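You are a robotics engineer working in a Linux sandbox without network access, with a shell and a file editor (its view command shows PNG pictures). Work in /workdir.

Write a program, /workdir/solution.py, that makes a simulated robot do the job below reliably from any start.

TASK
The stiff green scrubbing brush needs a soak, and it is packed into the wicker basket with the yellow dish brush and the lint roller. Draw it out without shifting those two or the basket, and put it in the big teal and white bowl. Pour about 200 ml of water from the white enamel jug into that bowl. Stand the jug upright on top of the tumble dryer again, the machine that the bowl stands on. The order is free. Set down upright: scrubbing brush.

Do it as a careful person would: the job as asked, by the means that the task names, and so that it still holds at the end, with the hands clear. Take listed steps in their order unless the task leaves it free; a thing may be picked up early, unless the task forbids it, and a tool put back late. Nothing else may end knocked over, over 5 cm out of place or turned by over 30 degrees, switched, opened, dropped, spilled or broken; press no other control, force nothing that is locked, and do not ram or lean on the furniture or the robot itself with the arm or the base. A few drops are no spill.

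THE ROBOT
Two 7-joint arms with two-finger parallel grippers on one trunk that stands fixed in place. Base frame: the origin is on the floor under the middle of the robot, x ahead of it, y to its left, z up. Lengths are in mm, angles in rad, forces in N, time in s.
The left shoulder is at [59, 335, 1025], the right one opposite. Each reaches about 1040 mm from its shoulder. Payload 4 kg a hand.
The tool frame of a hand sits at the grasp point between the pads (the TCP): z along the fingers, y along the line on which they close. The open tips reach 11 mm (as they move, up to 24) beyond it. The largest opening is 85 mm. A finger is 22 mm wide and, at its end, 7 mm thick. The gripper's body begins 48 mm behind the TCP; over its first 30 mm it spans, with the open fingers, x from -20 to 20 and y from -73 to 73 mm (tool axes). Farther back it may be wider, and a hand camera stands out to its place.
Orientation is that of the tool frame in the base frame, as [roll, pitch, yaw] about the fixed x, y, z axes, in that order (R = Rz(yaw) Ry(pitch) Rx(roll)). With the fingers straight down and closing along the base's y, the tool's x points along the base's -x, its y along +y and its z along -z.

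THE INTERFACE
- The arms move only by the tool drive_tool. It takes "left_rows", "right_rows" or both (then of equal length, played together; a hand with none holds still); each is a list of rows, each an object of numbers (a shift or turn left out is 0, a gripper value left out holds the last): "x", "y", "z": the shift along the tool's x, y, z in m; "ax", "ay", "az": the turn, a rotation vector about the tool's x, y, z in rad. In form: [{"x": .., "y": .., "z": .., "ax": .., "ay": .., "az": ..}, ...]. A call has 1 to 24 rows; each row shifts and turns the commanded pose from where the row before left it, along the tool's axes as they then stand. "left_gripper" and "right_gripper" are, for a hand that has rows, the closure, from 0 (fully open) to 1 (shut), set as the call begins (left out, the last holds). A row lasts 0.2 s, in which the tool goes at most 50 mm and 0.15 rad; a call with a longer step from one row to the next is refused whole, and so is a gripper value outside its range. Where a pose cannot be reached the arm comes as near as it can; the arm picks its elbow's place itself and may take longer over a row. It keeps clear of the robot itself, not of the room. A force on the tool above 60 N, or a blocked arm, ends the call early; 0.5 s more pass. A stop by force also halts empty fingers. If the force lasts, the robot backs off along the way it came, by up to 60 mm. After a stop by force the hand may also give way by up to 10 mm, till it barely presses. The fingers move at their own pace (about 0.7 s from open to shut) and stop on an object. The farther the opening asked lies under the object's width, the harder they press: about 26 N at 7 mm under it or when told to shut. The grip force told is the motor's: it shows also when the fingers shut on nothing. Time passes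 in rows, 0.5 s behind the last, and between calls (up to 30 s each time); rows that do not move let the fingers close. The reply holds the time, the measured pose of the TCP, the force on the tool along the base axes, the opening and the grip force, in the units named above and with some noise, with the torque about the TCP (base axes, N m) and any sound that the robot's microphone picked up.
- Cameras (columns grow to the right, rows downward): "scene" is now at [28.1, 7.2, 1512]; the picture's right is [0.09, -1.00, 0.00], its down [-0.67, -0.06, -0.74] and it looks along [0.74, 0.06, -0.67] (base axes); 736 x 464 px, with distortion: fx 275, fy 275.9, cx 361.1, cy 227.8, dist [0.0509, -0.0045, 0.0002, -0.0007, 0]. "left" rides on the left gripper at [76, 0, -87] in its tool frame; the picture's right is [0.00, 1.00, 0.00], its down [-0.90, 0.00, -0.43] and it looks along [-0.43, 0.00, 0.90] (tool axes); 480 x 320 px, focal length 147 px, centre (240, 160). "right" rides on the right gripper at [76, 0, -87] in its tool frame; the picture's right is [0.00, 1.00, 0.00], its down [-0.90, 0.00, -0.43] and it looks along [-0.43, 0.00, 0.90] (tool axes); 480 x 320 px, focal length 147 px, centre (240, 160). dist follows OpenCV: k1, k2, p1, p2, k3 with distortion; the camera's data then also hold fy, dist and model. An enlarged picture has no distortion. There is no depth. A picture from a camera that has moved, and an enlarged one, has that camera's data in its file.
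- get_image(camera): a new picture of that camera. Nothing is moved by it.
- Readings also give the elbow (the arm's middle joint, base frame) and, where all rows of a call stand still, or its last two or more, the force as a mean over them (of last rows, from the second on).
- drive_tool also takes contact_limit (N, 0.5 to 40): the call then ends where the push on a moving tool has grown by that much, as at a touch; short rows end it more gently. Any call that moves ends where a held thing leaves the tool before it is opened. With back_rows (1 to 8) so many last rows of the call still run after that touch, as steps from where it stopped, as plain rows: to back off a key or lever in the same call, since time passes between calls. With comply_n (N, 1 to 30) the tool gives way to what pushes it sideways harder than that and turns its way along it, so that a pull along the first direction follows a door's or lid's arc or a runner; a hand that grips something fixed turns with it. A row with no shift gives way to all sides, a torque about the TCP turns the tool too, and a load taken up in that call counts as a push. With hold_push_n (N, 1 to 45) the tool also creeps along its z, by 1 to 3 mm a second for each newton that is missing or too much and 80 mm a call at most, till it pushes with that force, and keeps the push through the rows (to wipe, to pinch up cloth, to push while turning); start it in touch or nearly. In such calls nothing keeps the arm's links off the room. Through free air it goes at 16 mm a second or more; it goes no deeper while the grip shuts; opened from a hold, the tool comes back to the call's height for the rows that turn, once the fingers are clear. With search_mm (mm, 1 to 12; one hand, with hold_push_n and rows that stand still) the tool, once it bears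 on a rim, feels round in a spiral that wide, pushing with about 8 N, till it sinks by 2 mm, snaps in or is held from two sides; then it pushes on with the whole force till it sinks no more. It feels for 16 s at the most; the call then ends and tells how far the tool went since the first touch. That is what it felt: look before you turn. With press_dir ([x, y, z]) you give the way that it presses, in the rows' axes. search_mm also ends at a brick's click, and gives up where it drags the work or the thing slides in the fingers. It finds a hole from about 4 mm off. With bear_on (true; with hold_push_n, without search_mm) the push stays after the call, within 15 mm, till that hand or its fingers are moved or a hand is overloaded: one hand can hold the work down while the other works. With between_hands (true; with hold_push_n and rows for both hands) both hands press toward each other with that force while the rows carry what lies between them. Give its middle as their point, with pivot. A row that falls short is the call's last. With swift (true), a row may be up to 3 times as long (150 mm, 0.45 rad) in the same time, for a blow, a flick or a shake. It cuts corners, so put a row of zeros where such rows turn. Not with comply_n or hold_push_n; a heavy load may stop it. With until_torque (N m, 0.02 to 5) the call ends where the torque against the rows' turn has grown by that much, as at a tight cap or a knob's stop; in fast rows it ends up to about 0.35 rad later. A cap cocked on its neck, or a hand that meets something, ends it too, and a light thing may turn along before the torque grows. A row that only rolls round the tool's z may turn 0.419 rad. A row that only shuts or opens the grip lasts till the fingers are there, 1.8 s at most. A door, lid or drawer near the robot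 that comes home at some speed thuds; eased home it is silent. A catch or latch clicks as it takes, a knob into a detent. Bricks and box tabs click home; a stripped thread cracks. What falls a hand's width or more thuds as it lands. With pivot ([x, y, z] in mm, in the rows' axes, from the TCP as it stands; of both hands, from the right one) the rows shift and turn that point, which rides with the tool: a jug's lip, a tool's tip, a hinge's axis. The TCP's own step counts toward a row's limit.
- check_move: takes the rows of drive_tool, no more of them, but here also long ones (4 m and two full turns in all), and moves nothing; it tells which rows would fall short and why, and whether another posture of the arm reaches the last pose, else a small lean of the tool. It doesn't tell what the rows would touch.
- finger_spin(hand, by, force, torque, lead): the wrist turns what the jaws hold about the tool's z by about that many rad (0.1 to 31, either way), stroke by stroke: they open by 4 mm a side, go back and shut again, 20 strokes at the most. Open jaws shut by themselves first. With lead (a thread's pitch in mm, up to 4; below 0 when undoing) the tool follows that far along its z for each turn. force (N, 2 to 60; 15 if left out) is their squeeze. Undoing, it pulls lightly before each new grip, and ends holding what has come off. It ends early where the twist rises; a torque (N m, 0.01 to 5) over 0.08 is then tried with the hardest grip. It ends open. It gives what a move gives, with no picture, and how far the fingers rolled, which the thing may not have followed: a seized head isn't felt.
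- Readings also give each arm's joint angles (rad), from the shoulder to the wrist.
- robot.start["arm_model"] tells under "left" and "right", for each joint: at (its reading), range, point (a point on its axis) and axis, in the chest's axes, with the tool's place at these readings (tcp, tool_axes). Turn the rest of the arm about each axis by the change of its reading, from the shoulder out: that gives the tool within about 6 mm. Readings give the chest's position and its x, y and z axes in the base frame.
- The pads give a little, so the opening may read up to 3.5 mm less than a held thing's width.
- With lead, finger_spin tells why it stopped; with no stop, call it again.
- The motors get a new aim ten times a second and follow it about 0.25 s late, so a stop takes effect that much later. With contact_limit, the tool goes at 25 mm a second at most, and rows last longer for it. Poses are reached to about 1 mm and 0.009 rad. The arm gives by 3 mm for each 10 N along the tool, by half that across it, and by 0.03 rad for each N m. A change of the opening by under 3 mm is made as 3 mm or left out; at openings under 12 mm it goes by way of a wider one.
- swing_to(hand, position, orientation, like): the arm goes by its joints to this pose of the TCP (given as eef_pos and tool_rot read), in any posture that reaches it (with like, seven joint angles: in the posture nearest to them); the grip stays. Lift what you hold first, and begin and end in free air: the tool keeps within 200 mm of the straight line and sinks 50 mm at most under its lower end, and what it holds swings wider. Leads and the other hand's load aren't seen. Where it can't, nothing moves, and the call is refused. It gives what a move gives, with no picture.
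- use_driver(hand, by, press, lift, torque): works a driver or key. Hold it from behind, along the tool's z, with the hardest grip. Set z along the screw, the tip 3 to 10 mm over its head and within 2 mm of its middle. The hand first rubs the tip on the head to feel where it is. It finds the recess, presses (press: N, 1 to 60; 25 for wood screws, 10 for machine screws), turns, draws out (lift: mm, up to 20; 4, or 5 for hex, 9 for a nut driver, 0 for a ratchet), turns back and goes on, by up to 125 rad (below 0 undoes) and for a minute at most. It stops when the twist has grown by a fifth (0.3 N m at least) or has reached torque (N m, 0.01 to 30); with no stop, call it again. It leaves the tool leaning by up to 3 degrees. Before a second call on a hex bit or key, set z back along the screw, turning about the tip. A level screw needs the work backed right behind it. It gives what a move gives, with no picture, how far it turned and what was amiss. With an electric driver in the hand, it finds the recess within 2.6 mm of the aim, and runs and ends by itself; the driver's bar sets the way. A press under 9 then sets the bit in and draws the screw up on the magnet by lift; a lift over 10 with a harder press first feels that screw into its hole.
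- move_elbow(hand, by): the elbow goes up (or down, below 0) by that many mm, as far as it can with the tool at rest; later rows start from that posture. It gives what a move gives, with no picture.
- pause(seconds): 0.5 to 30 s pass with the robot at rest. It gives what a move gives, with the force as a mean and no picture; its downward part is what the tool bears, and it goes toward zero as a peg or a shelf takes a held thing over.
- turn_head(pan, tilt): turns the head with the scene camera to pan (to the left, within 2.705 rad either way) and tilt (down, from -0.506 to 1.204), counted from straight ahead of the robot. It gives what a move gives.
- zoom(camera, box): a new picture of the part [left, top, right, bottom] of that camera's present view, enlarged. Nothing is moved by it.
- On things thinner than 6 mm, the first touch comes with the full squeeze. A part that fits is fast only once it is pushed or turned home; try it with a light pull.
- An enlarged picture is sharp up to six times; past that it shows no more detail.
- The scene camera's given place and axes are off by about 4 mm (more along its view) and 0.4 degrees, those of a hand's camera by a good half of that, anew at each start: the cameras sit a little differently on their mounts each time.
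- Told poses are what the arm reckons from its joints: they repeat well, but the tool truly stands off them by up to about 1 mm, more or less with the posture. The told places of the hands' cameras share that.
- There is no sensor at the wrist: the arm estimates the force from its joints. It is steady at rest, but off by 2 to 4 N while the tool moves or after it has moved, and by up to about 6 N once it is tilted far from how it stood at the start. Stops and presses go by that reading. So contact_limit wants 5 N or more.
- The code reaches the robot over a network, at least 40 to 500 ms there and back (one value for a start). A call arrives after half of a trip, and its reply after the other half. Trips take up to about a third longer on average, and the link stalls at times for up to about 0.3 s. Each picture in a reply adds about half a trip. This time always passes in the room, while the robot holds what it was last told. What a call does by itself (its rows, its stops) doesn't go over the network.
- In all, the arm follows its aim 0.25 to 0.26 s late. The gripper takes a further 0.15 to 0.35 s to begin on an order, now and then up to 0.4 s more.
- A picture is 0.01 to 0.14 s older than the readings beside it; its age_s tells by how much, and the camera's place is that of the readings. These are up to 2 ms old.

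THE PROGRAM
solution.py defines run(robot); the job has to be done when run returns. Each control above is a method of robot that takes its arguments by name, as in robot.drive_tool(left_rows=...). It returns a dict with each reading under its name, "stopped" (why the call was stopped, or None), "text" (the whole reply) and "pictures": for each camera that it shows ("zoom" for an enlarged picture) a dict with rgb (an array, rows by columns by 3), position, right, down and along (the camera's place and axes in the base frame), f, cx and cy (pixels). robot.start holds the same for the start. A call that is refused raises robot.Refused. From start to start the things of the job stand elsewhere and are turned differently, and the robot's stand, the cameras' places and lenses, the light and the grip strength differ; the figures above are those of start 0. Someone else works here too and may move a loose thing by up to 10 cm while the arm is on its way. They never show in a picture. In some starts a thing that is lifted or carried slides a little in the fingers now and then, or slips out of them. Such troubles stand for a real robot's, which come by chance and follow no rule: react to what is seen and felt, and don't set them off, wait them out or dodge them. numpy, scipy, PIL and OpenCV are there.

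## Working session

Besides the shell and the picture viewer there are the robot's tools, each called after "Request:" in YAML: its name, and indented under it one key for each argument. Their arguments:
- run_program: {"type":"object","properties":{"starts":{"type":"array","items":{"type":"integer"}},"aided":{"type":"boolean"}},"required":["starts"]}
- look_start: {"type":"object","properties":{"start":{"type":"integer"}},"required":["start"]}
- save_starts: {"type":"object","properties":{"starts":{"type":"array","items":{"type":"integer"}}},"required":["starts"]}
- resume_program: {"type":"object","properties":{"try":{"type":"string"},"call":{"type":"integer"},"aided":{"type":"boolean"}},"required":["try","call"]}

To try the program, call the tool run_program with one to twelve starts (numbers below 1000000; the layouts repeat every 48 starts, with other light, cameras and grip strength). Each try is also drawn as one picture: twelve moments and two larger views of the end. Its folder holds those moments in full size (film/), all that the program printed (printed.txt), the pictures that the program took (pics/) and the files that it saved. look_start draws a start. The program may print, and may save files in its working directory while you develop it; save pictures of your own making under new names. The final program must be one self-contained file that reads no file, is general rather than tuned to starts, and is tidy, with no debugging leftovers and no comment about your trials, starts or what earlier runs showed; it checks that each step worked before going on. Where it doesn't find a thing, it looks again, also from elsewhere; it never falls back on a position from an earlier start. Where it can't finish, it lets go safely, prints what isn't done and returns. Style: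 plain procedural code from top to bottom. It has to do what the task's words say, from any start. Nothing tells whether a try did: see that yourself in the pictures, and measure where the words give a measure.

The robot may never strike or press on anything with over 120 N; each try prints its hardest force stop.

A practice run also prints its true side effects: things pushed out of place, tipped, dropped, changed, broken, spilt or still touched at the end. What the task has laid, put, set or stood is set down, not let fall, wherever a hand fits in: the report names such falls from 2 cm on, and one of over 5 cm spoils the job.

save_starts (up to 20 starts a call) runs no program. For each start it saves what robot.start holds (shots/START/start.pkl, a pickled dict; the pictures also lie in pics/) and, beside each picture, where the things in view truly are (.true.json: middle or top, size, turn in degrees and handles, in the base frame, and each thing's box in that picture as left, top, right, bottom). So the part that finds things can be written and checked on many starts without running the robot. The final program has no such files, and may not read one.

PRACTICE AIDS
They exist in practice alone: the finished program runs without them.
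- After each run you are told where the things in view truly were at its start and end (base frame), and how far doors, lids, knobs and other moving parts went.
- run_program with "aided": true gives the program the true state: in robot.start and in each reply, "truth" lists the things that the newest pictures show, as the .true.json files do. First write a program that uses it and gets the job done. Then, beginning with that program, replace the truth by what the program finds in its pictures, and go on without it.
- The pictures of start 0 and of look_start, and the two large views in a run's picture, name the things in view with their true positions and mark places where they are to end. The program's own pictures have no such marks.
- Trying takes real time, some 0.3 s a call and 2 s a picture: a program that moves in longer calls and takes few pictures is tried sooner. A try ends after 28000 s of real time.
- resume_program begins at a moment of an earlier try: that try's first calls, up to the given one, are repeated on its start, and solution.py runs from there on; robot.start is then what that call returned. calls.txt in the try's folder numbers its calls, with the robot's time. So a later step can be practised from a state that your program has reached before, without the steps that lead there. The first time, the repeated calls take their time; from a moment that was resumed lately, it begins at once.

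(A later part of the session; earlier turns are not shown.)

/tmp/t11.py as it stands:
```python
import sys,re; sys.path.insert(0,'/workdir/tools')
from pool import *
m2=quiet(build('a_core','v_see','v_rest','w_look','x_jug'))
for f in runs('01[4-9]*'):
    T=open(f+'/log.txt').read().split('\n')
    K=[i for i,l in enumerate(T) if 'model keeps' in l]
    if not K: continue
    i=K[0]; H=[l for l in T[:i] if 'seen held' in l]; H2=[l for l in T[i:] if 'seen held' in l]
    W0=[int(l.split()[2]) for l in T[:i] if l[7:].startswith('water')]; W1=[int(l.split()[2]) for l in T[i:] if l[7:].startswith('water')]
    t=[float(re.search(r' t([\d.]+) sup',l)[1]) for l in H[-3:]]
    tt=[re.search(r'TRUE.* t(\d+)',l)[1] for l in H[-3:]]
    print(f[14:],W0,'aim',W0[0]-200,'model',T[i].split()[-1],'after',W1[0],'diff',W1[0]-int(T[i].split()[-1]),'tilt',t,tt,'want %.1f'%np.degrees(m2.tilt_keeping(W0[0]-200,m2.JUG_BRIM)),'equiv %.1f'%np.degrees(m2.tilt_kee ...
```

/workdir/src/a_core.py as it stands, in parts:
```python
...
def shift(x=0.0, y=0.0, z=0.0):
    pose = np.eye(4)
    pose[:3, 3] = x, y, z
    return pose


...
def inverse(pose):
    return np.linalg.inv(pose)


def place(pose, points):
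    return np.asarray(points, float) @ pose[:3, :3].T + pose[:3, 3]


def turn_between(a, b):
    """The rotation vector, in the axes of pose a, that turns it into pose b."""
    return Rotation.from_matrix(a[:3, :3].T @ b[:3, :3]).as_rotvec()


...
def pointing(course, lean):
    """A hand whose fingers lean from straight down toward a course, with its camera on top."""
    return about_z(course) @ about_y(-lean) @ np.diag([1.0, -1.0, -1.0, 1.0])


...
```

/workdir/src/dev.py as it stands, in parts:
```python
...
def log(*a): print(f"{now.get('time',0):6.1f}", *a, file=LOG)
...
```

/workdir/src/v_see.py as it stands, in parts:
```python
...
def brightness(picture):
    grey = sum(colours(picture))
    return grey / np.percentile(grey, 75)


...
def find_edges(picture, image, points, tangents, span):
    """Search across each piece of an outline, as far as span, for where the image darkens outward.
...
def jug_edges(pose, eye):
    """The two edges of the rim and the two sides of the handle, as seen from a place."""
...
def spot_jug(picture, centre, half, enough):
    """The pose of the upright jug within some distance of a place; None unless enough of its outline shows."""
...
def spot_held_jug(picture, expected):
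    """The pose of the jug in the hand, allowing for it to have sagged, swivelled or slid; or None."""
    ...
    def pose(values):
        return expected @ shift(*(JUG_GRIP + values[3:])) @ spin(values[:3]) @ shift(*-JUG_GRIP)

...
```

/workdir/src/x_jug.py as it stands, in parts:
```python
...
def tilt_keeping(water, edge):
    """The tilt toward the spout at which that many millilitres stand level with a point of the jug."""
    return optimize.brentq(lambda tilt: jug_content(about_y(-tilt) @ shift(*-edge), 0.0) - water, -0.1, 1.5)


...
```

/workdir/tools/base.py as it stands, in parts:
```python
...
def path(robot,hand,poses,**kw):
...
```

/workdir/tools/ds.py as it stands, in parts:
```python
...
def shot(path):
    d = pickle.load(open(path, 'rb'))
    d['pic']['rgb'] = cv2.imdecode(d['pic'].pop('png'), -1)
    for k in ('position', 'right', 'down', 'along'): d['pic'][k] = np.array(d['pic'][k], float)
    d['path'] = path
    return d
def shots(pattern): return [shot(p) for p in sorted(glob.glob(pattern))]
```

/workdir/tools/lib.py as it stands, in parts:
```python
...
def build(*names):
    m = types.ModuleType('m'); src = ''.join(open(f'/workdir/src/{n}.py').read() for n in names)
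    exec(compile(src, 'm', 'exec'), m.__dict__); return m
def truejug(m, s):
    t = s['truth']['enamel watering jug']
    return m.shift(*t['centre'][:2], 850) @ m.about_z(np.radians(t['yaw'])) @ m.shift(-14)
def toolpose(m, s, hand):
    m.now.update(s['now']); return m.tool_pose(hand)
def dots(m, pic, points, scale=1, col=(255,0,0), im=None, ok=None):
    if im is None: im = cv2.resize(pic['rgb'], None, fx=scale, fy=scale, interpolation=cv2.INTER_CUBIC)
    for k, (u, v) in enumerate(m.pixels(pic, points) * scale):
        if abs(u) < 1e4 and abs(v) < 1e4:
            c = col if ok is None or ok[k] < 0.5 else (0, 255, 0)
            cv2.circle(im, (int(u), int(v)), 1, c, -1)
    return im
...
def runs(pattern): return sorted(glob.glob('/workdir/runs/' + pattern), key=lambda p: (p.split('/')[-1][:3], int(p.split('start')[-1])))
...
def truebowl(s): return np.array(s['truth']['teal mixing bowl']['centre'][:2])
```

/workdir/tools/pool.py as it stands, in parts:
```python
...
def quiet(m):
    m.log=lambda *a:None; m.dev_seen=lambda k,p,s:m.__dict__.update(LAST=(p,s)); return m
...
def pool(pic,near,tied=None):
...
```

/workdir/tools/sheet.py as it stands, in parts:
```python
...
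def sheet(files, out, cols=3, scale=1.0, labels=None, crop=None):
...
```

Request:
run_program:
  starts: [1,7,8,9,12,14,17]
  aided: true

```text
start 1: the program ran to its end; ended at 232 s after 109 calls; force stops 0; side effects: none; picture: runs/016_start1/film.png
truly, at the start (base frame, mm): scrubbing brush middle [731.0, 180.0, 900.0], turned 0.0 degrees; teal mixing bowl middle [649.0, -113.0, 898.0], turned -11.0 degrees; enamel watering jug middle [975.0, -121.0, 925.0], turned -60.0 degrees; dish brush middle [734.0, 240.0, 878.0], turned 0.0 degrees; lint roller middle [734.0, 116.0, 884.0], turned 0.0 degrees; tumble dryer start button middle [504.0, -175.0, 760.0], slid to -0.0 (shut 0.0, open 2.0); tumble dryer power button middle [504.0, -70.0, 760.0], slid to -0.0 (shut 0.0, open 2.0)
truly, at the end (base frame, mm): scrubbing brush middle [648.0, -114.0, 924.0], turned -37.0 degrees; teal mixing bowl middle [648.0, -113.0, 898.0], turned -11.0 degrees; enamel watering jug middle [840.0, -117.0, 925.0], turned -69.0 degrees; tumble dryer top top [795.0, 80.0, 850.0], turned -90.0 degrees; dish brush middle [734.0, 240.0, 878.0], turned 0.0 degrees; lint roller middle [734.0, 116.0, 884.0], turned 0.0 degrees; washing machine start button middle [524.0, 465.0, 760.0], slid to -0.0 (shut 0.0, open 2.0); washing machine power button middle [524.0, 570.0, 760.0], slid to -0.0 (shut 0.0, open 2.0); tumble dryer water tank middle [578.0, 268.0, 768.0], slid to 0.0 (shut 0.0, open 200.0); washing machine program dial middle [516.0, 725.0, 776.0], turned to 0.0 degrees (shut 0.0, open 315.0); chest freezer lid middle [708.0, -680.0, 822.0], turned to -0.0 degrees (shut 0.0, open 80.0); orange hand towel middle [719.0, 718.0, 853.0],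 its own corners [[565.0, 933.0, 853.0], [567.0, 529.0, 854.0], [860.0, 514.0, 859.0], [859.0, 917.0, 857.0]], 100% lying open
truly, parts that move: tumble dryer start button slides from 0 (shut) to 2 (open) mm: -0 at the start, -0 to -0 on the way, -0 at the end; tumble dryer power button slides from 0 (shut) to 2 (open) mm: -0 at the start, -0 to -0 on the way, -0 at the end; washing machine start button slides from 0 (shut) to 2 (open) mm: -0 at the start, -0 to -0 on the way, -0 at the end; washing machine power button slides from 0 (shut) to 2 (open) mm: -0 at the start, -0 to -0 on the way, -0 at the end; washing machine program dial turns from 0 (shut) to 315 (open) degrees: 0 at the start, 0 to 0 on the way, 0 at the end; tumble dryer water tank slides from 0 (shut) to 200 (open) mm: 0 at the start, 0 to 0 on the way, 0 at the end; chest freezer lid turns from 0 (shut) to 80 (open) degrees: -0 at the start, -0 to -0 on the way, -0 at the end; tumble dryer program dial turns from 0 (shut) to 315 (open) degrees: 0 at the start, 0 to 0 on the way, 0 at the end
About 199 ml are poured, and the jug stands on the dryer.
The scrubbing brush stands in the bowl.

start 7: the program ran to its end; ended at 172 s after 90 calls; force stops 0; side effects: none; picture: runs/016_start7/film.png
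truly, at the start (base frame, mm): scrubbing brush middle [705.0, 130.0, 900.0], turned 0.0 degrees; teal mixing bowl middle [553.0, -171.0, 898.0], turned 13.0 degrees; enamel watering jug middle [764.0, -156.0, 925.0], turned -86.0 degrees; tumble dryer top top [745.0, 30.0, 850.0], turned -90.0 degrees; dish brush middle [708.0, 190.0, 878.0], turned 0.0 degrees; lint roller middle [708.0, 66.0, 884.0], turned 0.0 degrees; tumble dryer start button middle [454.0, -225.0, 760.0], slid to -0.0 (shut 0.0, open 2.0); tumble dryer power button middle [454.0, -120.0, 760.0], slid to -0.0 (shut 0.0, open 2.0); washing machine power button middle [474.0, 520.0, 760.0], slid to -0.0 (shut 0.0, open 2.0); washing machine program dial middle [466.0, 675.0, 776.0], turned to 0.0 degrees (shut 0.0, open 315.0); washing machine start button middle [474.0, 415.0, 760.0], slid to -0.0 (shut 0.0, open 2.0)
truly, at the end (base frame, mm): scrubbing brush middle [553.0, -171.0, 923.0], turned -46.0 degrees; teal mixing bowl middle [553.0, -171.0, 898.0], turned 13.0 degrees; enamel watering jug middle [763.0, -156.0, 925.0], turned -88.0 degrees; tumble dryer top top [745.0, 30.0, 850.0], turned -90.0 degrees; dish brush middle [708.0, 190.0, 878.0], turned 0.0 degrees; lint roller middle [708.0, 66.0, 884.0], turned 0.0 degrees; washing machine power button middle [474.0, 520.0, 760.0], slid to -0.0 (shut 0.0, open 2.0); washing machine start button middle [474.0, 415.0, 760.0], slid to -0.0 (shut 0.0, open 2.0); orange hand towel middle [669.0, 668.0, 853.0], its own corners [[515.0, 883.0, 853.0], [517.0, 479.0, 854.0], [810.0, 464.0, 859.0], [809.0, 867.0, 857.0]], 100% lying open; washing machine program dial middle [466.0, 675.0, 776.0], turned to 0.0 degrees (shut 0.0, open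 315.0); chest freezer lid middle [658.0, -730.0, 822.0], turned to -0.0 degrees (shut 0.0, open 80.0)
truly, parts that move: tumble dryer start button slides from 0 (shut) to 2 (open) mm: -0 at the start, -0 to -0 on the way, -0 at the end; tumble dryer power button slides from 0 (shut) to 2 (open) mm: -0 at the start, -0 to -0 on the way, -0 at the end; washing machine power button slides from 0 (shut) to 2 (open) mm: -0 at the start, -0 to -0 on the way, -0 at the end; washing machine program dial turns from 0 (shut) to 315 (open) degrees: 0 at the start, 0 to 0 on the way, 0 at the end; washing machine start button slides from 0 (shut) to 2 (open) mm: -0 at the start, -0 to -0 on the way, -0 at the end; tumble dryer water tank slides from 0 (shut) to 200 (open) mm: 0 at the start, 0 to 0 on the way, 0 at the end; chest freezer lid turns from 0 (shut) to 80 (open) degrees: -0 at the start, -0 to -0 on the way, -0 at the end; tumble dryer program dial turns from 0 (shut) to 315 (open) degrees: 0 at the start, 0 to 0 on the way, 0 at the end
About 195 ml are poured, and the jug stands on the dryer.
The scrubbing brush stands in the bowl.

start 8: the program ran to its end; ended at 263 s after 110 calls; force stops 0; side effects: none; picture: runs/016_start8/film.png
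truly, at the start (base frame, mm): scrubbing brush middle [747.0, 200.0, 900.0], turned 0.0 degrees; teal mixing bowl middle [624.0, -167.0, 898.0], turned 159.0 degrees; enamel watering jug middle [888.0, -127.0, 925.0], turned -162.0 degrees; tumble dryer top top [745.0, 30.0, 850.0], turned -90.0 degrees; dish brush middle [750.0, 260.0, 878.0], turned 0.0 degrees; lint roller middle [750.0, 136.0, 884.0], turned 0.0 degrees; tumble dryer start button middle [454.0, -225.0, 760.0], slid to -0.0 (shut 0.0, open 2.0); washing machine power button middle [474.0, 520.0, 760.0], slid to -0.0 (shut 0.0, open 2.0); washing machine program dial middle [466.0, 675.0, 776.0], turned to 0.0 degrees (shut 0.0, open 315.0); tumble dryer power button middle [454.0, -120.0, 760.0], slid to -0.0 (shut 0.0, open 2.0); washing machine start button middle [474.0, 415.0, 760.0], slid to -0.0 (shut 0.0, open 2.0)
truly, at the end (base frame, mm): scrubbing brush middle [623.0, -167.0, 924.0], turned -41.0 degrees; teal mixing bowl middle [624.0, -167.0, 898.0], turned 159.0 degrees; enamel watering jug middle [823.0, -135.0, 925.0], turned -83.0 degrees; tumble dryer top top [745.0, 30.0, 850.0], turned -90.0 degrees; dish brush middle [750.0, 260.0, 878.0], turned 0.0 degrees; lint roller middle [750.0, 136.0, 884.0], turned 0.0 degrees; washing machine power button middle [474.0, 520.0, 760.0], slid to -0.0 (shut 0.0, open 2.0); washing machine start button middle [474.0, 415.0, 760.0], slid to -0.0 (shut 0.0, open 2.0); orange hand towel middle [669.0, 668.0, 853.0], its own corners [[515.0, 883.0, 853.0], [517.0, 479.0, 854.0], [810.0, 464.0, 859.0], [810.0, 867.0, 857.0]], 100% lying open; washing machine program dial middle [466.0, 675.0, 776.0], turned to 0.0 degrees (shut 0.0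, open 315.0); chest freezer lid middle [658.0, -730.0, 822.0], turned to -0.0 degrees (shut 0.0, open 80.0); tumble dryer water tank middle [528.0, 218.0, 768.0], slid to 0.0 (shut 0.0, open 200.0); tumble dryer start button middle [454.0, -225.0, 760.0], slid to -0.0 (shut 0.0, open 2.0)
truly, parts that move: tumble dryer start button slides from 0 (shut) to 2 (open) mm: -0 at the start, -0 to -0 on the way, -0 at the end; washing machine power button slides from 0 (shut) to 2 (open) mm: -0 at the start, -0 to -0 on the way, -0 at the end; washing machine program dial turns from 0 (shut) to 315 (open) degrees: 0 at the start, 0 to 0 on the way, 0 at the end; tumble dryer power button slides from 0 (shut) to 2 (open) mm: -0 at the start, -0 to -0 on the way, -0 at the end; washing machine start button slides from 0 (shut) to 2 (open) mm: -0 at the start, -0 to -0 on the way, -0 at the end; chest freezer lid turns from 0 (shut) to 80 (open) degrees: -0 at the start, -0 to -0 on the way, -0 at the end; tumble dryer water tank slides from 0 (shut) to 200 (open) mm: 0 at the start, 0 to 0 on the way, 0 at the end; tumble dryer program dial turns from 0 (shut) to 315 (open) degrees: 0 at the start, 0 to 0 on the way, 0 at the end
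About 217 ml are poured, and the jug stands on the dryer.
The scrubbing brush stands in the bowl.

start 9: the program ran to its end; ended at 199 s after 83 calls; force stops 0; side effects: none; picture: runs/016_start9/film.png
truly, at the start (base frame, mm): scrubbing brush middle [747.0, 213.0, 900.0], turned 0.0 degrees; teal mixing bowl middle [564.0, -150.0, 898.0], turned 101.0 degrees; enamel watering jug middle [808.0, -163.0, 925.0], turned -90.0 degrees; tumble dryer top top [745.0, 30.0, 850.0], turned -90.0 degrees; dish brush middle [750.0, 273.0, 878.0], turned 0.0 degrees; lint roller middle [750.0, 149.0, 884.0], turned 0.0 degrees; washing machine power button middle [474.0, 520.0, 760.0], slid to -0.0 (shut 0.0, open 2.0); washing machine program dial middle [466.0, 675.0, 776.0], turned to 0.0 degrees (shut 0.0, open 315.0); washing machine start button middle [474.0, 415.0, 760.0], slid to -0.0 (shut 0.0, open 2.0)
truly, at the end (base frame, mm): scrubbing brush middle [564.0, -151.0, 924.0], turned -44.0 degrees; teal mixing bowl middle [564.0, -150.0, 898.0], turned 101.0 degrees; enamel watering jug middle [807.0, -163.0, 925.0], turned -90.0 degrees; tumble dryer top top [745.0, 30.0, 850.0], turned -90.0 degrees; dish brush middle [750.0, 273.0, 878.0], turned 0.0 degrees; lint roller middle [750.0, 149.0, 884.0], turned 0.0 degrees; washing machine power button middle [474.0, 520.0, 760.0], slid to -0.0 (shut 0.0, open 2.0); washing machine start button middle [474.0, 415.0, 760.0], slid to -0.0 (shut 0.0, open 2.0); orange hand towel middle [669.0, 668.0, 853.0], its own corners [[515.0, 883.0, 853.0], [517.0, 479.0, 854.0], [810.0, 464.0, 859.0], [810.0, 867.0, 857.0]], 100% lying open; washing machine program dial middle [466.0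, 675.0, 776.0], turned to 0.0 degrees (shut 0.0, open 315.0); chest freezer lid middle [658.0, -730.0, 822.0], turned to -0.0 degrees (shut 0.0, open 80.0); tumble dryer start button middle [454.0, -225.0, 760.0], slid to -0.0 (shut 0.0, open 2.0); tumble dryer water tank middle [528.0, 218.0, 768.0], slid to 0.0 (shut 0.0, open 200.0)
truly, parts that move: washing machine power button slides from 0 (shut) to 2 (open) mm: -0 at the start, -0 to -0 on the way, -0 at the end; washing machine program dial turns from 0 (shut) to 315 (open) degrees: 0 at the start, 0 to 0 on the way, 0 at the end; washing machine start button slides from 0 (shut) to 2 (open) mm: -0 at the start, -0 to -0 on the way, -0 at the end; chest freezer lid turns from 0 (shut) to 80 (open) degrees: -0 at the start, -0 to -0 on the way, -0 at the end; tumble dryer start button slides from 0 (shut) to 2 (open) mm: -0 at the start, -0 to -0 on the way, -0 at the end; tumble dryer power button slides from 0 (shut) to 2 (open) mm: -0 at the start, -0 to -0 on the way, -0 at the end; tumble dryer water tank slides from 0 (shut) to 200 (open) mm: 0 at the start, 0 to 0 on the way, 0 at the end; tumble dryer program dial turns from 0 (shut) to 315 (open) degrees: 0 at the start, 0 to 0 on the way, 0 at the end
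About 189 ml are poured, and the jug stands on the dryer.
The scrubbing brush stands in the bowl.

start 12: the program ran to its end; ended at 272 s after 122 calls; force stops 0; side effects: none; picture: runs/016_start12/film.png
truly, at the start (base frame, mm): scrubbing brush middle [697.0, 204.0, 900.0], turned 0.0 degrees; teal mixing bowl middle [566.0, -178.0, 898.0], turned 78.0 degrees; enamel watering jug middle [885.0, -170.0, 925.0], turned 86.0 degrees; tumble dryer top top [695.0, 30.0, 850.0], turned -90.0 degrees; dish brush middle [700.0, 264.0, 878.0], turned 0.0 degrees; lint roller middle [700.0, 140.0, 884.0], turned 0.0 degrees; washing machine power button middle [424.0, 520.0, 760.0], slid to -0.0 (shut 0.0, open 2.0)
truly, at the end (base frame, mm): scrubbing brush middle [568.0, -178.0, 923.0], turned -45.0 degrees; teal mixing bowl middle [566.0, -178.0, 898.0], turned 79.0 degrees; enamel watering jug middle [844.0, -195.0, 925.0], turned -71.0 degrees; tumble dryer top top [695.0, 30.0, 850.0], turned -90.0 degrees; dish brush middle [700.0, 264.0, 878.0], turned 0.0 degrees; lint roller middle [700.0, 140.0, 884.0], turned 0.0 degrees; orange hand towel middle [619.0, 668.0, 853.0], its own corners [[465.0, 883.0, 853.0], [467.0, 479.0, 854.0], [760.0, 464.0, 859.0], [760.0, 867.0, 857.0]], 100% lying open; washing machine power button middle [424.0, 520.0, 760.0], slid to -0.0 (shut 0.0, open 2.0); washing machine start button middle [424.0, 415.0, 760.0], slid to -0.0 (shut 0.0, open 2.0); washing machine program dial middle [416.0, 675.0, 776.0], turned to 0.0 degrees (shut 0.0, open 315.0); chest freezer lid middle [608.0, -730.0, 822.0], turned to -0.0 degrees (shut 0.0, open 80.0); wicker basket middle [700.0, 204.0, 915.0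], turned 0.0 degrees; tumble dryer water tank middle [478.0, 218.0, 768.0], slid to 0.0 (shut 0.0, open 200.0)
truly, parts that move: washing machine power button slides from 0 (shut) to 2 (open) mm: -0 at the start, -0 to -0 on the way, -0 at the end; washing machine start button slides from 0 (shut) to 2 (open) mm: -0 at the start, -0 to -0 on the way, -0 at the end; washing machine program dial turns from 0 (shut) to 315 (open) degrees: 0 at the start, 0 to 0 on the way, 0 at the end; tumble dryer water tank slides from 0 (shut) to 200 (open) mm: 0 at the start, 0 to 0 on the way, 0 at the end; chest freezer lid turns from 0 (shut) to 80 (open) degrees: -0 at the start, -0 to -0 on the way, -0 at the end; tumble dryer start button slides from 0 (shut) to 2 (open) mm: -0 at the start, -0 to -0 on the way, -0 at the end; tumble dryer power button slides from 0 (shut) to 2 (open) mm: -0 at the start, -0 to -0 on the way, -0 at the end; tumble dryer program dial turns from 0 (shut) to 315 (open) degrees: 0 at the start, 0 to 0 on the way, 0 at the end
About 204 ml are poured, and the jug stands on the dryer.
The scrubbing brush stands in the bowl.

start 14: the program ran to its end; ended at 305 s after 134 calls; force stops 0; side effects: none; picture: runs/016_start14/film.png
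truly, at the start (base frame, mm): scrubbing brush middle [715.0, 130.0, 900.0], turned 0.0 degrees; teal mixing bowl middle [622.0, -150.0, 898.0], turned 95.0 degrees; enamel watering jug middle [917.0, -123.0, 925.0], turned 86.0 degrees; tumble dryer top top [745.0, 30.0, 850.0], turned -90.0 degrees; dish brush middle [718.0, 190.0, 878.0], turned 0.0 degrees; lint roller middle [718.0, 66.0, 884.0], turned 0.0 degrees; washing machine power button middle [474.0, 520.0, 760.0], slid to -0.0 (shut 0.0, open 2.0); tumble dryer start button middle [454.0, -225.0, 760.0], slid to -0.0 (shut 0.0, open 2.0); washing machine program dial middle [466.0, 675.0, 776.0], turned to 0.0 degrees (shut 0.0, open 315.0)
truly, at the end (base frame, mm): scrubbing brush middle [621.0, -150.0, 923.0], turned -41.0 degrees; teal mixing bowl middle [622.0, -150.0, 898.0], turned 95.0 degrees; enamel watering jug middle [834.0, -148.0, 925.0], turned -83.0 degrees; tumble dryer top top [745.0, 30.0, 850.0], turned -90.0 degrees; dish brush middle [718.0, 190.0, 878.0], turned 0.0 degrees; lint roller middle [718.0, 66.0, 884.0], turned 0.0 degrees; washing machine power button middle [474.0, 520.0, 760.0], slid to -0.0 (shut 0.0, open 2.0); washing machine start button middle [474.0, 415.0, 760.0], slid to -0.0 (shut 0.0, open 2.0); orange hand towel middle [669.0, 668.0, 853.0], its own corners [[515.0, 883.0, 853.0], [517.0, 479.0, 854.0], [810.0, 464.0, 859.0], [810.0, 867.0, 857.0]], 100% lying open; washing machine program dial middle [466.0, 675.0, 776.0], turned to 0.0 degrees (shut 0.0, open 315.0); chest freezer lid middle [658.0, -730.0, 822.0], turned to -0.0 degrees (shut 0.0, open 80.0); tumble dryer start button middle [454.0, -225.0, 760.0], slid to -0.0 (shut 0.0, open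 2.0); tumble dryer water tank middle [528.0, 218.0, 768.0], slid to 0.0 (shut 0.0, open 200.0)
truly, parts that move: washing machine power button slides from 0 (shut) to 2 (open) mm: -0 at the start, -0 to -0 on the way, -0 at the end; tumble dryer start button slides from 0 (shut) to 2 (open) mm: -0 at the start, -0 to -0 on the way, -0 at the end; washing machine program dial turns from 0 (shut) to 315 (open) degrees: 0 at the start, 0 to 0 on the way, 0 at the end; washing machine start button slides from 0 (shut) to 2 (open) mm: -0 at the start, -0 to -0 on the way, -0 at the end; chest freezer lid turns from 0 (shut) to 80 (open) degrees: -0 at the start, -0 to -0 on the way, -0 at the end; tumble dryer power button slides from 0 (shut) to 2 (open) mm: -0 at the start, -0 to -0 on the way, -0 at the end; tumble dryer water tank slides from 0 (shut) to 200 (open) mm: 0 at the start, 0 to 0 on the way, 0 at the end; tumble dryer program dial turns from 0 (shut) to 315 (open) degrees: 0 at the start, 0 to 0 on the way, 0 at the end
About 218 ml are poured, and the jug stands on the dryer.
The scrubbing brush stands in the bowl.

start 17: the program ran to its end; ended at 297 s after 134 calls; force stops 0; side effects: none; picture: runs/016_start17/film.png
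truly, at the start (base frame, mm): scrubbing brush middle [717.0, 180.0, 900.0], turned 0.0 degrees; teal mixing bowl middle [608.0, -105.0, 898.0], turned -102.0 degrees; enamel watering jug middle [887.0, -142.0, 925.0], turned 56.0 degrees; tumble dryer top top [745.0, 80.0, 850.0], turned -90.0 degrees; dish brush middle [720.0, 240.0, 878.0], turned 0.0 degrees; lint roller middle [720.0, 116.0, 884.0], turned 0.0 degrees; washing machine power button middle [474.0, 570.0, 760.0], slid to -0.0 (shut 0.0, open 2.0); washing machine start button middle [474.0, 465.0, 760.0], slid to -0.0 (shut 0.0, open 2.0); tumble dryer start button middle [454.0, -175.0, 760.0], slid to -0.0 (shut 0.0, open 2.0); washing machine program dial middle [466.0, 725.0, 776.0], turned to 0.0 degrees (shut 0.0, open 315.0); tumble dryer power button middle [454.0, -70.0, 760.0], slid to -0.0 (shut 0.0, open 2.0)
truly, at the end (base frame, mm): scrubbing brush middle [609.0, -106.0, 924.0], turned -39.0 degrees; teal mixing bowl middle [608.0, -105.0, 898.0], turned -102.0 degrees; enamel watering jug middle [835.0, -164.0, 925.0], turned -90.0 degrees; tumble dryer top top [745.0, 80.0, 850.0], turned -90.0 degrees; dish brush middle [720.0, 240.0, 878.0], turned 0.0 degrees; lint roller middle [720.0, 116.0, 884.0], turned 0.0 degrees; washing machine start button middle [474.0, 465.0, 760.0], slid to -0.0 (shut 0.0, open 2.0); washing machine power button middle [474.0, 570.0, 760.0], slid to -0.0 (shut 0.0, open 2.0); chest freezer lid middle [658.0, -680.0, 822.0], turned to -0.0 degrees (shut 0.0, open 80.0); orange hand towel middle [669.0, 718.0, 853.0], its own corners [[515.0, 933.0, 853.0], [517.0, 529.0, 854.0], [810.0, 514.0, 859.0], [809.0, 917.0, 857.0]], 100% lying open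; tumble dryer water tank middle [528.0, 268.0, 768.0], slid to 0.0 (shut 0.0, open 200.0); washing machine program dial middle [466.0, 725.0, 776.0], turned to 0.0 degrees (shut 0.0, open 315.0)
truly, parts that move: washing machine power button slides from 0 (shut) to 2 (open) mm: -0 at the start, -0 to -0 on the way, -0 at the end; washing machine start button slides from 0 (shut) to 2 (open) mm: -0 at the start, -0 to -0 on the way, -0 at the end; tumble dryer start button slides from 0 (shut) to 2 (open) mm: -0 at the start, -0 to -0 on the way, -0 at the end; washing machine program dial turns from 0 (shut) to 315 (open) degrees: 0 at the start, 0 to 0 on the way, 0 at the end; tumble dryer power button slides from 0 (shut) to 2 (open) mm: -0 at the start, -0 to -0 on the way, -0 at the end; tumble dryer water tank slides from 0 (shut) to 200 (open) mm: 0 at the start, 0 to 0 on the way, 0 at the end; chest freezer lid turns from 0 (shut) to 80 (open) degrees: -0 at the start, -0 to -0 on the way, -0 at the end; tumble dryer program dial turns from 0 (shut) to 315 (open) degrees: 0 at the start, 0 to 0 on the way, 0 at the end
About 191 ml are poured, and the jug stands on the dryer.
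The scrubbing brush stands in the bowl.
```

```bash
cd /workdir && python tools/rep.py '016*' | cut -c1-240; sed -i "s/01\[4-9\]/016/" /tmp/t11.py; python /tmp/t11.py | cut -c1-200
```

```text
016_start1 | W 412/46 414/45 413/46 214/21 | pool 203/66 | turns -75/49 -60/37 | jug n10 s41.3 e3 | held n7 s125 e1 | brush n5 s0.83 e2 | bowl n5 s0.69 e6 | slip [ 1.5 8.1 -9.1] [-10. -1.4 2.4] | cam lr
016_start7 | W 476/46 281/36 | pool 190/74 | turns  | jug n6 s76.7 e1 | held n7 s130 e1 | brush n8 s0.76 e3 | bowl n5 s0.67 e6 | slip [ 0.7 2.6 -0.4] [ 0.7 -0.2 2.3] | cam lr
016_start8 | W 414/44 415/45 415/42 198/17 | pool 220/68 | turns 59/18 -75/49 | jug n10 s30.3 e17 | held n7 s108 e2 | brush n5 s0.9 e2 | bowl n5 s0.67 e2 | slip [ 0.3 2.1 -2.4] [ 1.1 -0.1 1.6] | cam lr
016_start9 | W 494/48 306/42 | pool 195/71 | turns  | jug n6 s69.7 e2 | held n7 s115 e2 | brush n5 s0.86 e1 | bowl n5 s0.69 e2 | slip [ 1.8 1.8 -4.5] [-3.5 -0.7 0.2] | cam lr
016_start12 | W 450/49 454/50 455/50 453/49 248/34 | pool 212/73 | turns 53/17 -61/19 -45/37 | jug n12 s38.8 e14 | held n7 s119 e2 | brush n5 s0.9 e2 | bowl n5 s0.7 e3 | slip [ 1.5 2.8 -4.7] [-3.9 -0.9 0.4] | cam lr
016_start14 | W 518/49 519/49 518/50 518/48 518/50 301/43 | pool 220/68 | turns 46/16 -55/17 -25/8 -75/49 | jug n14 s40.3 e1 | held n7 s126 e1 | brush n5 s0.88 e1 | bowl n5 s0.72 e7 | slip [ 1.9 4. -2.5] [ 0.5 -0.3 1.9] | cam lr
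016_start17 | W 465/48 465/48 468/48 468/48 277/36 | pool 194/70 | turns -58/18 -53/16 -45/37 | jug n12 s39.6 e2 | held n7 s128 e2 | brush n8 s0.74 e3 | bowl n5 s0.68 e8 | slip [ 1.2 1.2 -5.3] [-2.9 -0.4 1.1] | cam lr
016_start1 [412, 414, 413] aim 212 model 215 after 214 diff -1 tilt [56.3, 68.1, 70.5] ['57', '68', '71'] want 70.6 equiv 70.5 slip  [ 1. 9. -9.2] [-7.2 -0.7 3.8]
016_start7 [476] aim 276 model 272 after 281 diff 9 tilt [51.9, 64.0, 67.1] ['52', '64', '67'] want 66.8 equiv 66.6 slip  [ 1. 3.8 -0.9] [ 0.2 -0.3 3. ]
016_start8 [414, 415, 415] aim 214 model 215 after 198 diff -17 tilt [55.0, 67.5, 70.4] ['56', '69', '72'] want 70.5 equiv 71.5 slip  [-0.3 4.2 -1.9] [0.8 0.6 3.1]
016_start9 [494] aim 294 model 296 after 306 diff 10 tilt [51.4, 62.4, 65.7] ['52', '63', '66'] want 65.8 equiv 65.1 slip  [ 2.1 4.9 -5.1] [-3.4 -0.4 1.8]
016_start12 [450, 454, 455, 453] aim 250 model 255 after 248 diff -7 tilt [53.8, 65.1, 68.0] ['54', '66', '69'] want 68.3 equiv 68.5 slip  [ 1.2 4.4 -0.2] [-0.2 0. 2.8]
016_start14 [518, 519, 518, 518, 518] aim 318 model 319 after 301 diff -18 tilt [49.6, 61.6, 64.4] ['50', '63', '65'] want 64.5 equiv 65.4 slip  [ 0.4 5.5 -3. ] [0.2 0.4 2.9]
016_start17 [465, 465, 468, 468] aim 265 model 269 after 277 diff 8 tilt [52.3, 64.7, 67.2] ['53', '65', '68'] want 67.5 equiv 66.8 slip  [ 1.6 5.4 -0.5] [0.9 0.1 3.8]
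```

View /workdir/runs/016_start14/film.png

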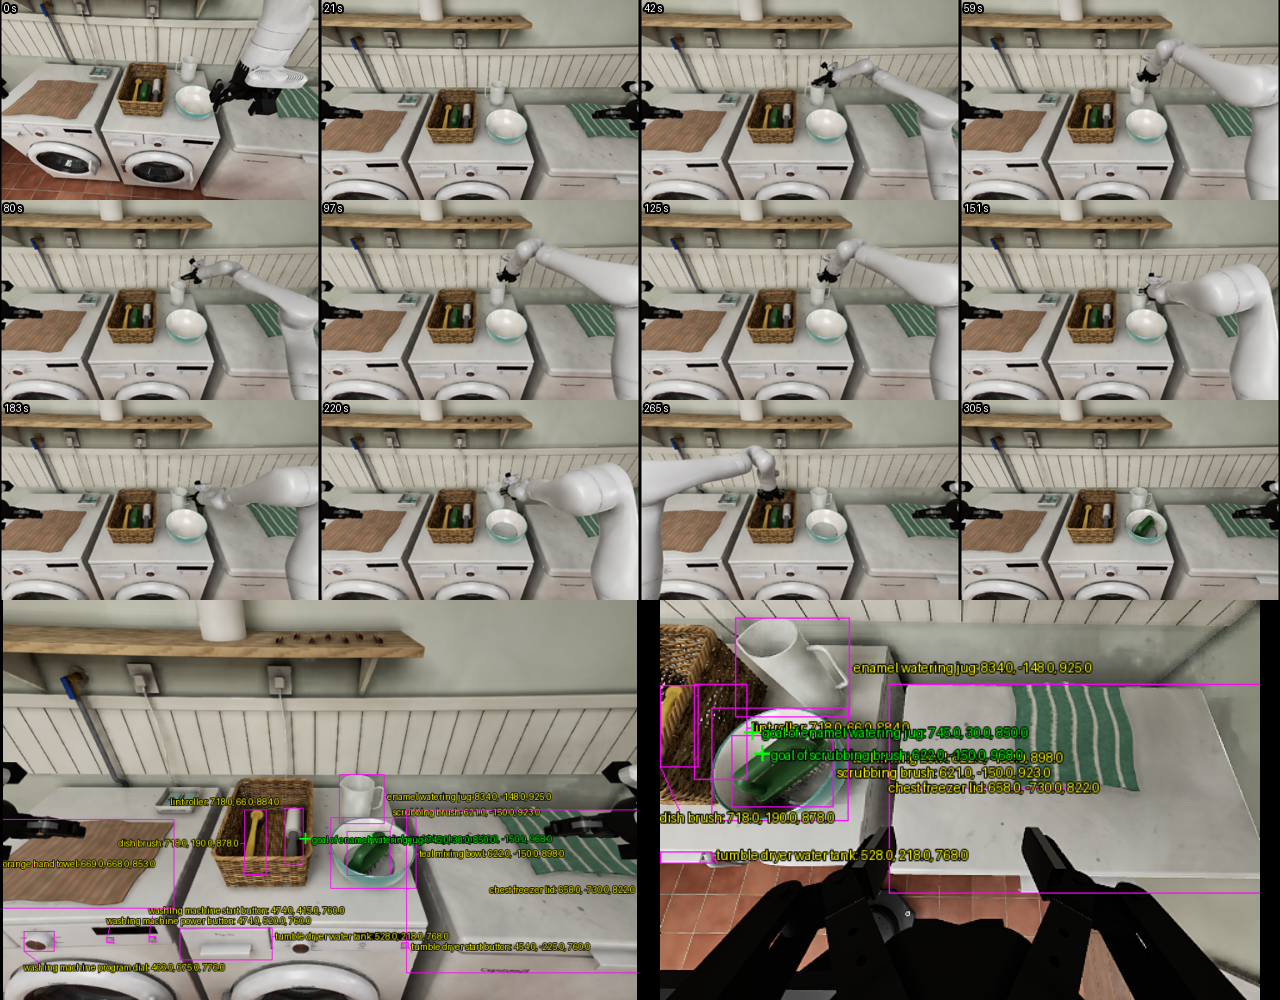

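```bash
cd /workdir && cat > /tmp/t14.py <<'E'
import sys,re; sys.path.insert(0,'/workdir/tools')
from pool import *
m=quiet(build('a_core','v_see','v_rest','w_look','x_jug'))
for f in runs('01[4-9]*'):
    T=open(f+'/log.txt').read().split('\n')
    K=[i for i,l in enumerate(T) if 'model keeps' in l]
    if not K: continue
    i=K[0]; H=[l for l in T[:i] if 'seen held' in l]
    W1=[int(l.split()[2]) for l in T[i:] if l[7:].startswith('water')]
    t=float(re.search(r' t([\d.]+) sup',H[-1])[1]); eq=np.degrees(m.tilt_keeping(W1[0],m.JUG_BRIM))
    S=shots(f+'/shot_*.pkl'); k=[j for j,s in enumerate(S) if 'carryjug' in s['path'] or 'checkhold' in s['path']][0]
    out=[]
    for s in S[k-2:k]:
        J=m.spot_jug(s['pic'],truejug(m,s)[:3,3],40,10); P=m.spot_held_jug(s['pic'],J)
        out.append(np.degrees(m.turn_between(J,P))*[1,-1,1] if P is not None else None)
    print(f[14:],'est-equiv %.1f'%(t-eq),'standing',*out)
E
python /tmp/t14.py
```

```text
014_start0 est-equiv -0.4 standing [ 0. -0.  0.] [-0.1 -0.1 -0.1]
014_start2 est-equiv 0.5 standing [ 0. -0.  0.] [-0.1 -0.4  0.5]
014_start4 est-equiv 0.0 standing [ 0.4 -0.1 -0.7] [ 0.4 -0.3 -0.1]
014_start5 est-equiv 0.5 standing [ 0. -0. -0.] [ 0.4 -0.1 -0.1]
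014_start6 est-equiv 0.1 standing [ 0.1 -0.3  0.2] [-0.2 -0.1 -0. ]
014_start11 est-equiv 0.1 standing [0.2 0.  0.1] [ 0.2  0.2 -0.2]
015_start10 est-equiv -0.1 standing [ 0.2 -0.1  2. ] [ 0.2 -0.1  0. ]
015_start13 est-equiv -0.5 standing [-0.  -0.2 -0.1] [-0.  -0.2  0.1]
015_start15 est-equiv -0.2 standing [ 0. -0. -0.] [ 0.1 -0.2  0. ]
015_start18 est-equiv -0.5 standing [ 0.1 -0.5 -0.7] [-0.  -0.5 -2.2]
015_start19 est-equiv -0.0 standing [ 0. -0.  0.] [ 0.1 -0.1 -0.7]
016_start1 est-equiv 0.0 standing [ 0.1 -0.3  0.2] [ 0.1 -0.3 -2.2]
016_start7 est-equiv 0.5 standing [ 0. -0.  0.] [ 0. -0.  0.]
016_start8 est-equiv -1.1 standing [-0.  -0.2 -0. ] [ 0. -0.  0.]
016_start9 est-equiv 0.6 standing [ 0.2 -0.4 -0.6] [ 0.3 -0.4 -0. ]
016_start12 est-equiv -0.5 standing [0.1 0.  2.5] [-0.2 -0.1  0.1]
016_start14 est-equiv -1.0 standing [-0.2 -0.2 -0.1] [-0.2 -0.3 -0.2]
016_start17 est-equiv 0.4 standing [ 0.6 -0.5 -0.3] [ 0.6 -0.5 -0.1]
```

```bash
cd /workdir && cat > /tmp/t15.py <<'E'
import sys,re; sys.path.insert(0,'/workdir/tools')
from pool import *
m=quiet(build('a_core','v_see','v_rest','w_look','x_jug'))
ims=[]
G=m.shift(*m.JUG_GRIP)@m.pointing(np.pi/2+m.SKEW,1.0)@m.shift(z=-8)
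for r in ('016_start8','016_start14','016_start9','016_start17'):
    S=shots('/workdir/runs/'+r+'/shot_*.pkl'); k=[j for j,s in enumerate(S) if 'pours' in s['path']][0]
    g=G
    for s in S[:k]:
        if 'checkhold' in s['path']:
            tool=toolpose(m,s,'right'); P=m.spot_held_jug(s['pic'],tool@m.inverse(g)); g=m.inverse(P)@tool
    s=S[k-2]; P=m.spot_held_jug(s['pic'],toolpose(m,s,'right')@m.inverse(g))
    pts,t=m.jug_edges(P,s['pic']['position']); o,off,c=m.find_edges(s['pic'],m.brightness(s['pic']),pts,t,1.5)
    print(r,s['pic']['f'],m.place(m.inverse(P),s['pic']['position']),np.degrees(np.arccos(P[2,2])),s['truth']['enamel watering jug'])
    ims.append(dots(m,s['pic'],pts,1.3,ok=c/np.hypot(c,.03)))
sheet(ims,'/workdir/view/a.png',2,1)
E
python /tmp/t15.py | cut -c1-330
```

```text
016_start8 173.9 [ 86.8 -38.3 216. ] 67.56203582134698 {'name': 'enamel watering jug', 'centre': [698.0, -266.0, 1030.0], 'size': [149.0, 100.0, 150.0], 'yaw': -58.0, 'tilt': 69, 'foot_top_z': [932.0, 1128.0]}
016_start14 173.3 [ 85.2 -45.9 218.6] 61.519951905167666 {'name': 'enamel watering jug', 'centre': [694.0, -252.0, 1029.0], 'size': [149.0, 100.0, 150.0], 'yaw': -58.0, 'tilt': 63, 'foot_top_z': [927.0, 1132.0]}
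016_start9 179.9 [ 84.7 -46.9 214.9] 62.35662773268288 {'name': 'enamel watering jug', 'centre': [643.0, -248.0, 1025.0], 'size': [149.0, 100.0, 150.0], 'yaw': -57.0, 'tilt': 63, 'foot_top_z': [923.0, 1128.0]}
016_start17 172.0 [ 83.3 -45.6 218.1] 64.67008118630817 {'name': 'enamel watering jug', 'centre': [679.0, -207.0, 1027.0], 'size': [149.0, 100.0, 150.0], 'yaw': -59.0, 'tilt': 65, 'foot_top_z': [925.0, 1128.0]}
```

View /workdir/view/a.png

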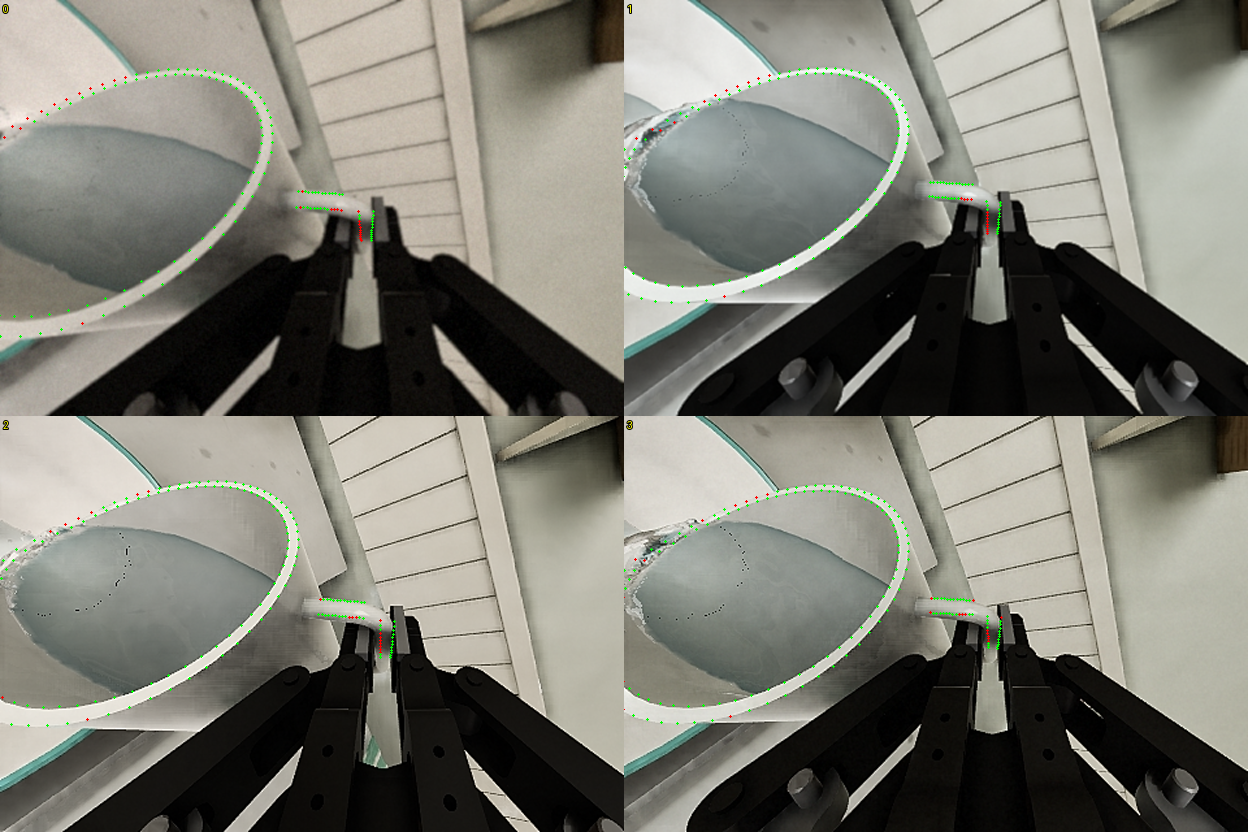

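```bash
cd /workdir && cat > /tmp/t16.py <<'E'
import sys,re; sys.path.insert(0,'/workdir/tools')
from pool import *
def poolml(r,z):
    zz=(z+ (r-67.25)+23.6)/2
    return 178+np.pi*((67.25+67.25+zz-23.6)/2)**2*(zz-23.6)/1000
ims=[]
for f in runs('01[4-9]*'):
    P=glob.glob(f+'/*pours.pkl'); T=open(f+'/log.txt').read().split('\n')
    if not P or not glob.glob(f+'/*runs.pkl'): continue
    W=[int(l.split()[2]) for l in T if l[7:].startswith('water')]
    s=shot(P[0]); v,sup,pts,b,B=pool(s['pic'],truebowl(s))
    s2=shot(glob.glob(f+'/*runs.pkl')[0]); v2,sup2,*_=pool(s2['pic'],truebowl(s))
    print(f[14:],'jug',W[-2]-W[-1],'during %.0f/%.0f'%(poolml(*v),sup),v,'after %.0f/%.0f'%(poolml(*v2),sup2),v2)
    if '016' in f: ims.append(dots(m,s['pic'],pts,1,ok=b))
sheet(ims[:6],'/workdir/view/a.png',3,0.58)
E
python /tmp/t16.py
```

```text
014_start0 jug 214 during 188/47 [67.5 24.7] after 208/68 [69.7 25.3]
014_start2 jug 229 during 199/38 [69.  24.7] after 232/48 [70.9 27.2]
014_start4 jug 205 during 169/60 [67.3 22.3] after 203/73 [69.  25.3]
014_start5 jug 200 during 176/46 [66.5 24.1] after 203/73 [68.6 25.6]
014_start6 jug 198 during 181/58 [66.2 25. ] after 204/76 [68.9 25.5]
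014_start11 jug 198 during 179/65 [66.3 24.7] after 201/70 [68.3 25.7]
015_start10 jug 206 during 181/33 [66.4 24.8] after 211/69 [68.7 26.7]
015_start13 jug 218 during 204/47 [67.8 26.6] after 224/72 [69.9 27.1]
015_start15 jug 212 during 196/47 [67.9 25.5] after 215/66 [69.8 26. ]
015_start18 jug 229 during 195/66 [69.1 24.1] after 227/71 [70.5 26.9]
015_start19 jug 198 during 187/49 [66.4 25.8] after 209/46 [68.8 26.3]
016_start1 jug 199 during 184/54 [66.7 25. ] after 203/66 [69.  25.4]
016_start7 jug 195 during 169/62 [66.8 22.8] after 190/74 [68.8 23.8]
016_start8 jug 217 during 201/38 [67.9 26.1] after 220/68 [70.1 26.4]
016_start9 jug 188 during 172/54 [66.6 23.5] after 195/70 [68.7 24.4]
016_start12 jug 205 during 173/38 [66.6 23.6] after 212/73 [68.9 26.6]
016_start14 jug 217 during 196/43 [66.7 26.7] after 220/68 [69.8 26.6]
016_start17 jug 191 during 160/40 [67.  21.3] after 194/70 [68.7 24.4]
```

View /workdir/view/a.png

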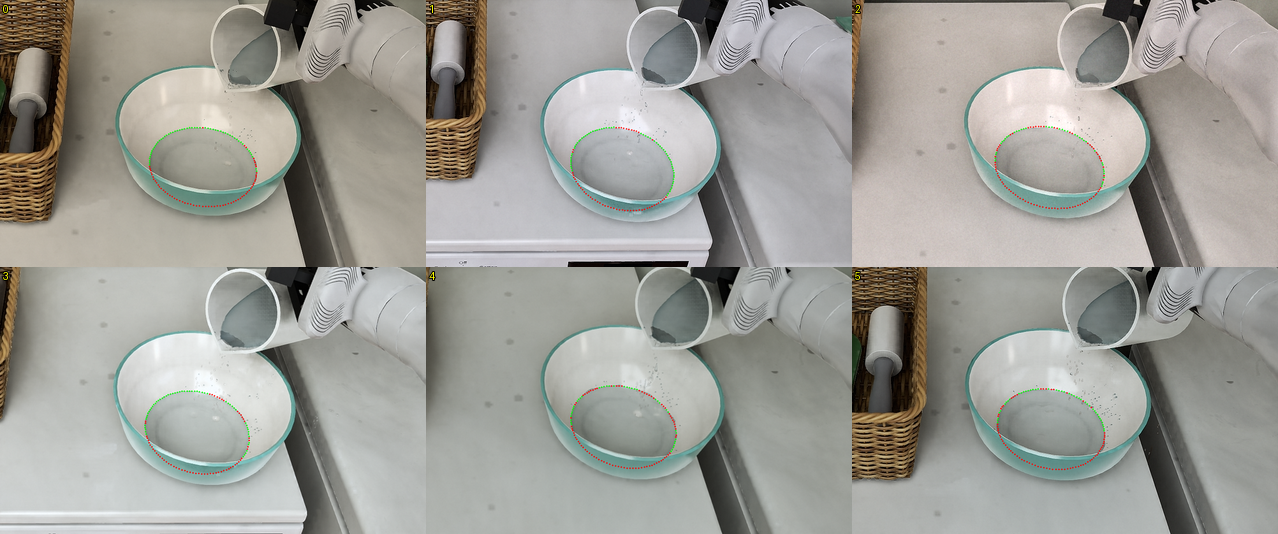

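```bash
cd /workdir && cat > /tmp/t17.py <<'E'
import sys,re; sys.path.insert(0,'/workdir/tools')
from pool import *
from multiprocessing import Pool
m=quiet(build('a_core','v_see','v_rest','w_look','x_jug'))
G=m.shift(*m.JUG_GRIP)@m.pointing(np.pi/2+m.SKEW,1.0)@m.shift(z=-8)
def sides(pose,eye,R0,sl,zs):
    e=m.place(m.inverse(pose),eye); P=[];T=[]
    for sg in (1,-1):
        a=np.arctan2(e[1],e[0])+sg*np.arccos((R0+sl*e[2])/np.hypot(e[0],e[1]))
        P+=[((R0+sl*z)*np.cos(a),(R0+sl*z)*np.sin(a),z) for z in zs]; T+=[(0,0,sg)]*len(zs)
    return m.place(pose,P),np.array(T,float)@pose[:3,:3].T
def one(f):
    T=open(f+'/log.txt').read().split('\n')
    K=[i for i,l in enumerate(T) if 'model keeps' in l]
    if not K: return
    W1=[int(l.split()[2]) for l in T[K[0]:] if l[7:].startswith('water')]; eq=np.degrees(m.tilt_keeping(W1[0],m.JUG_BRIM))
    S=shots(f+'/shot_*.pkl'); k=[j for j,s in enumerate(S) if 'pours' in s['path']][0]
    g=G; H=[]
    for s in S[:k]:
        if 'checkhold' in s['path'] or 'carryjug' in s['path']:
            tool=toolpose(m,s,'right'); E=tool@m.inverse(g); P=m.spot_held_jug(s['pic'],E); g=m.inverse(P)@tool; H.append((s,E,P,tool))
    return f[14:],eq,H
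with Pool(2) as p: R=[r for r in p.map(one,runs('01[4-9]*')) if r]
import pickle; pickle.dump(R,open('/tmp/H.pkl','wb'))
ims=[]
for n,eq,H in R[-6:]:
    s,E,P,_=H[-2]; pts,t=sides(P,s['pic']['position'],46.8,.021,np.arange(5,140,4.))
    o,off,c=m.find_edges(s['pic'],m.brightness(s['pic']),pts,t,2.5)
    ims.append(dots(m,s['pic'],pts,1,ok=c/np.hypot(c,.03)))
sheet(ims,'/workdir/view/a.png',3,0.9)
E
python /tmp/t17.py
```

```text
(no output)
```

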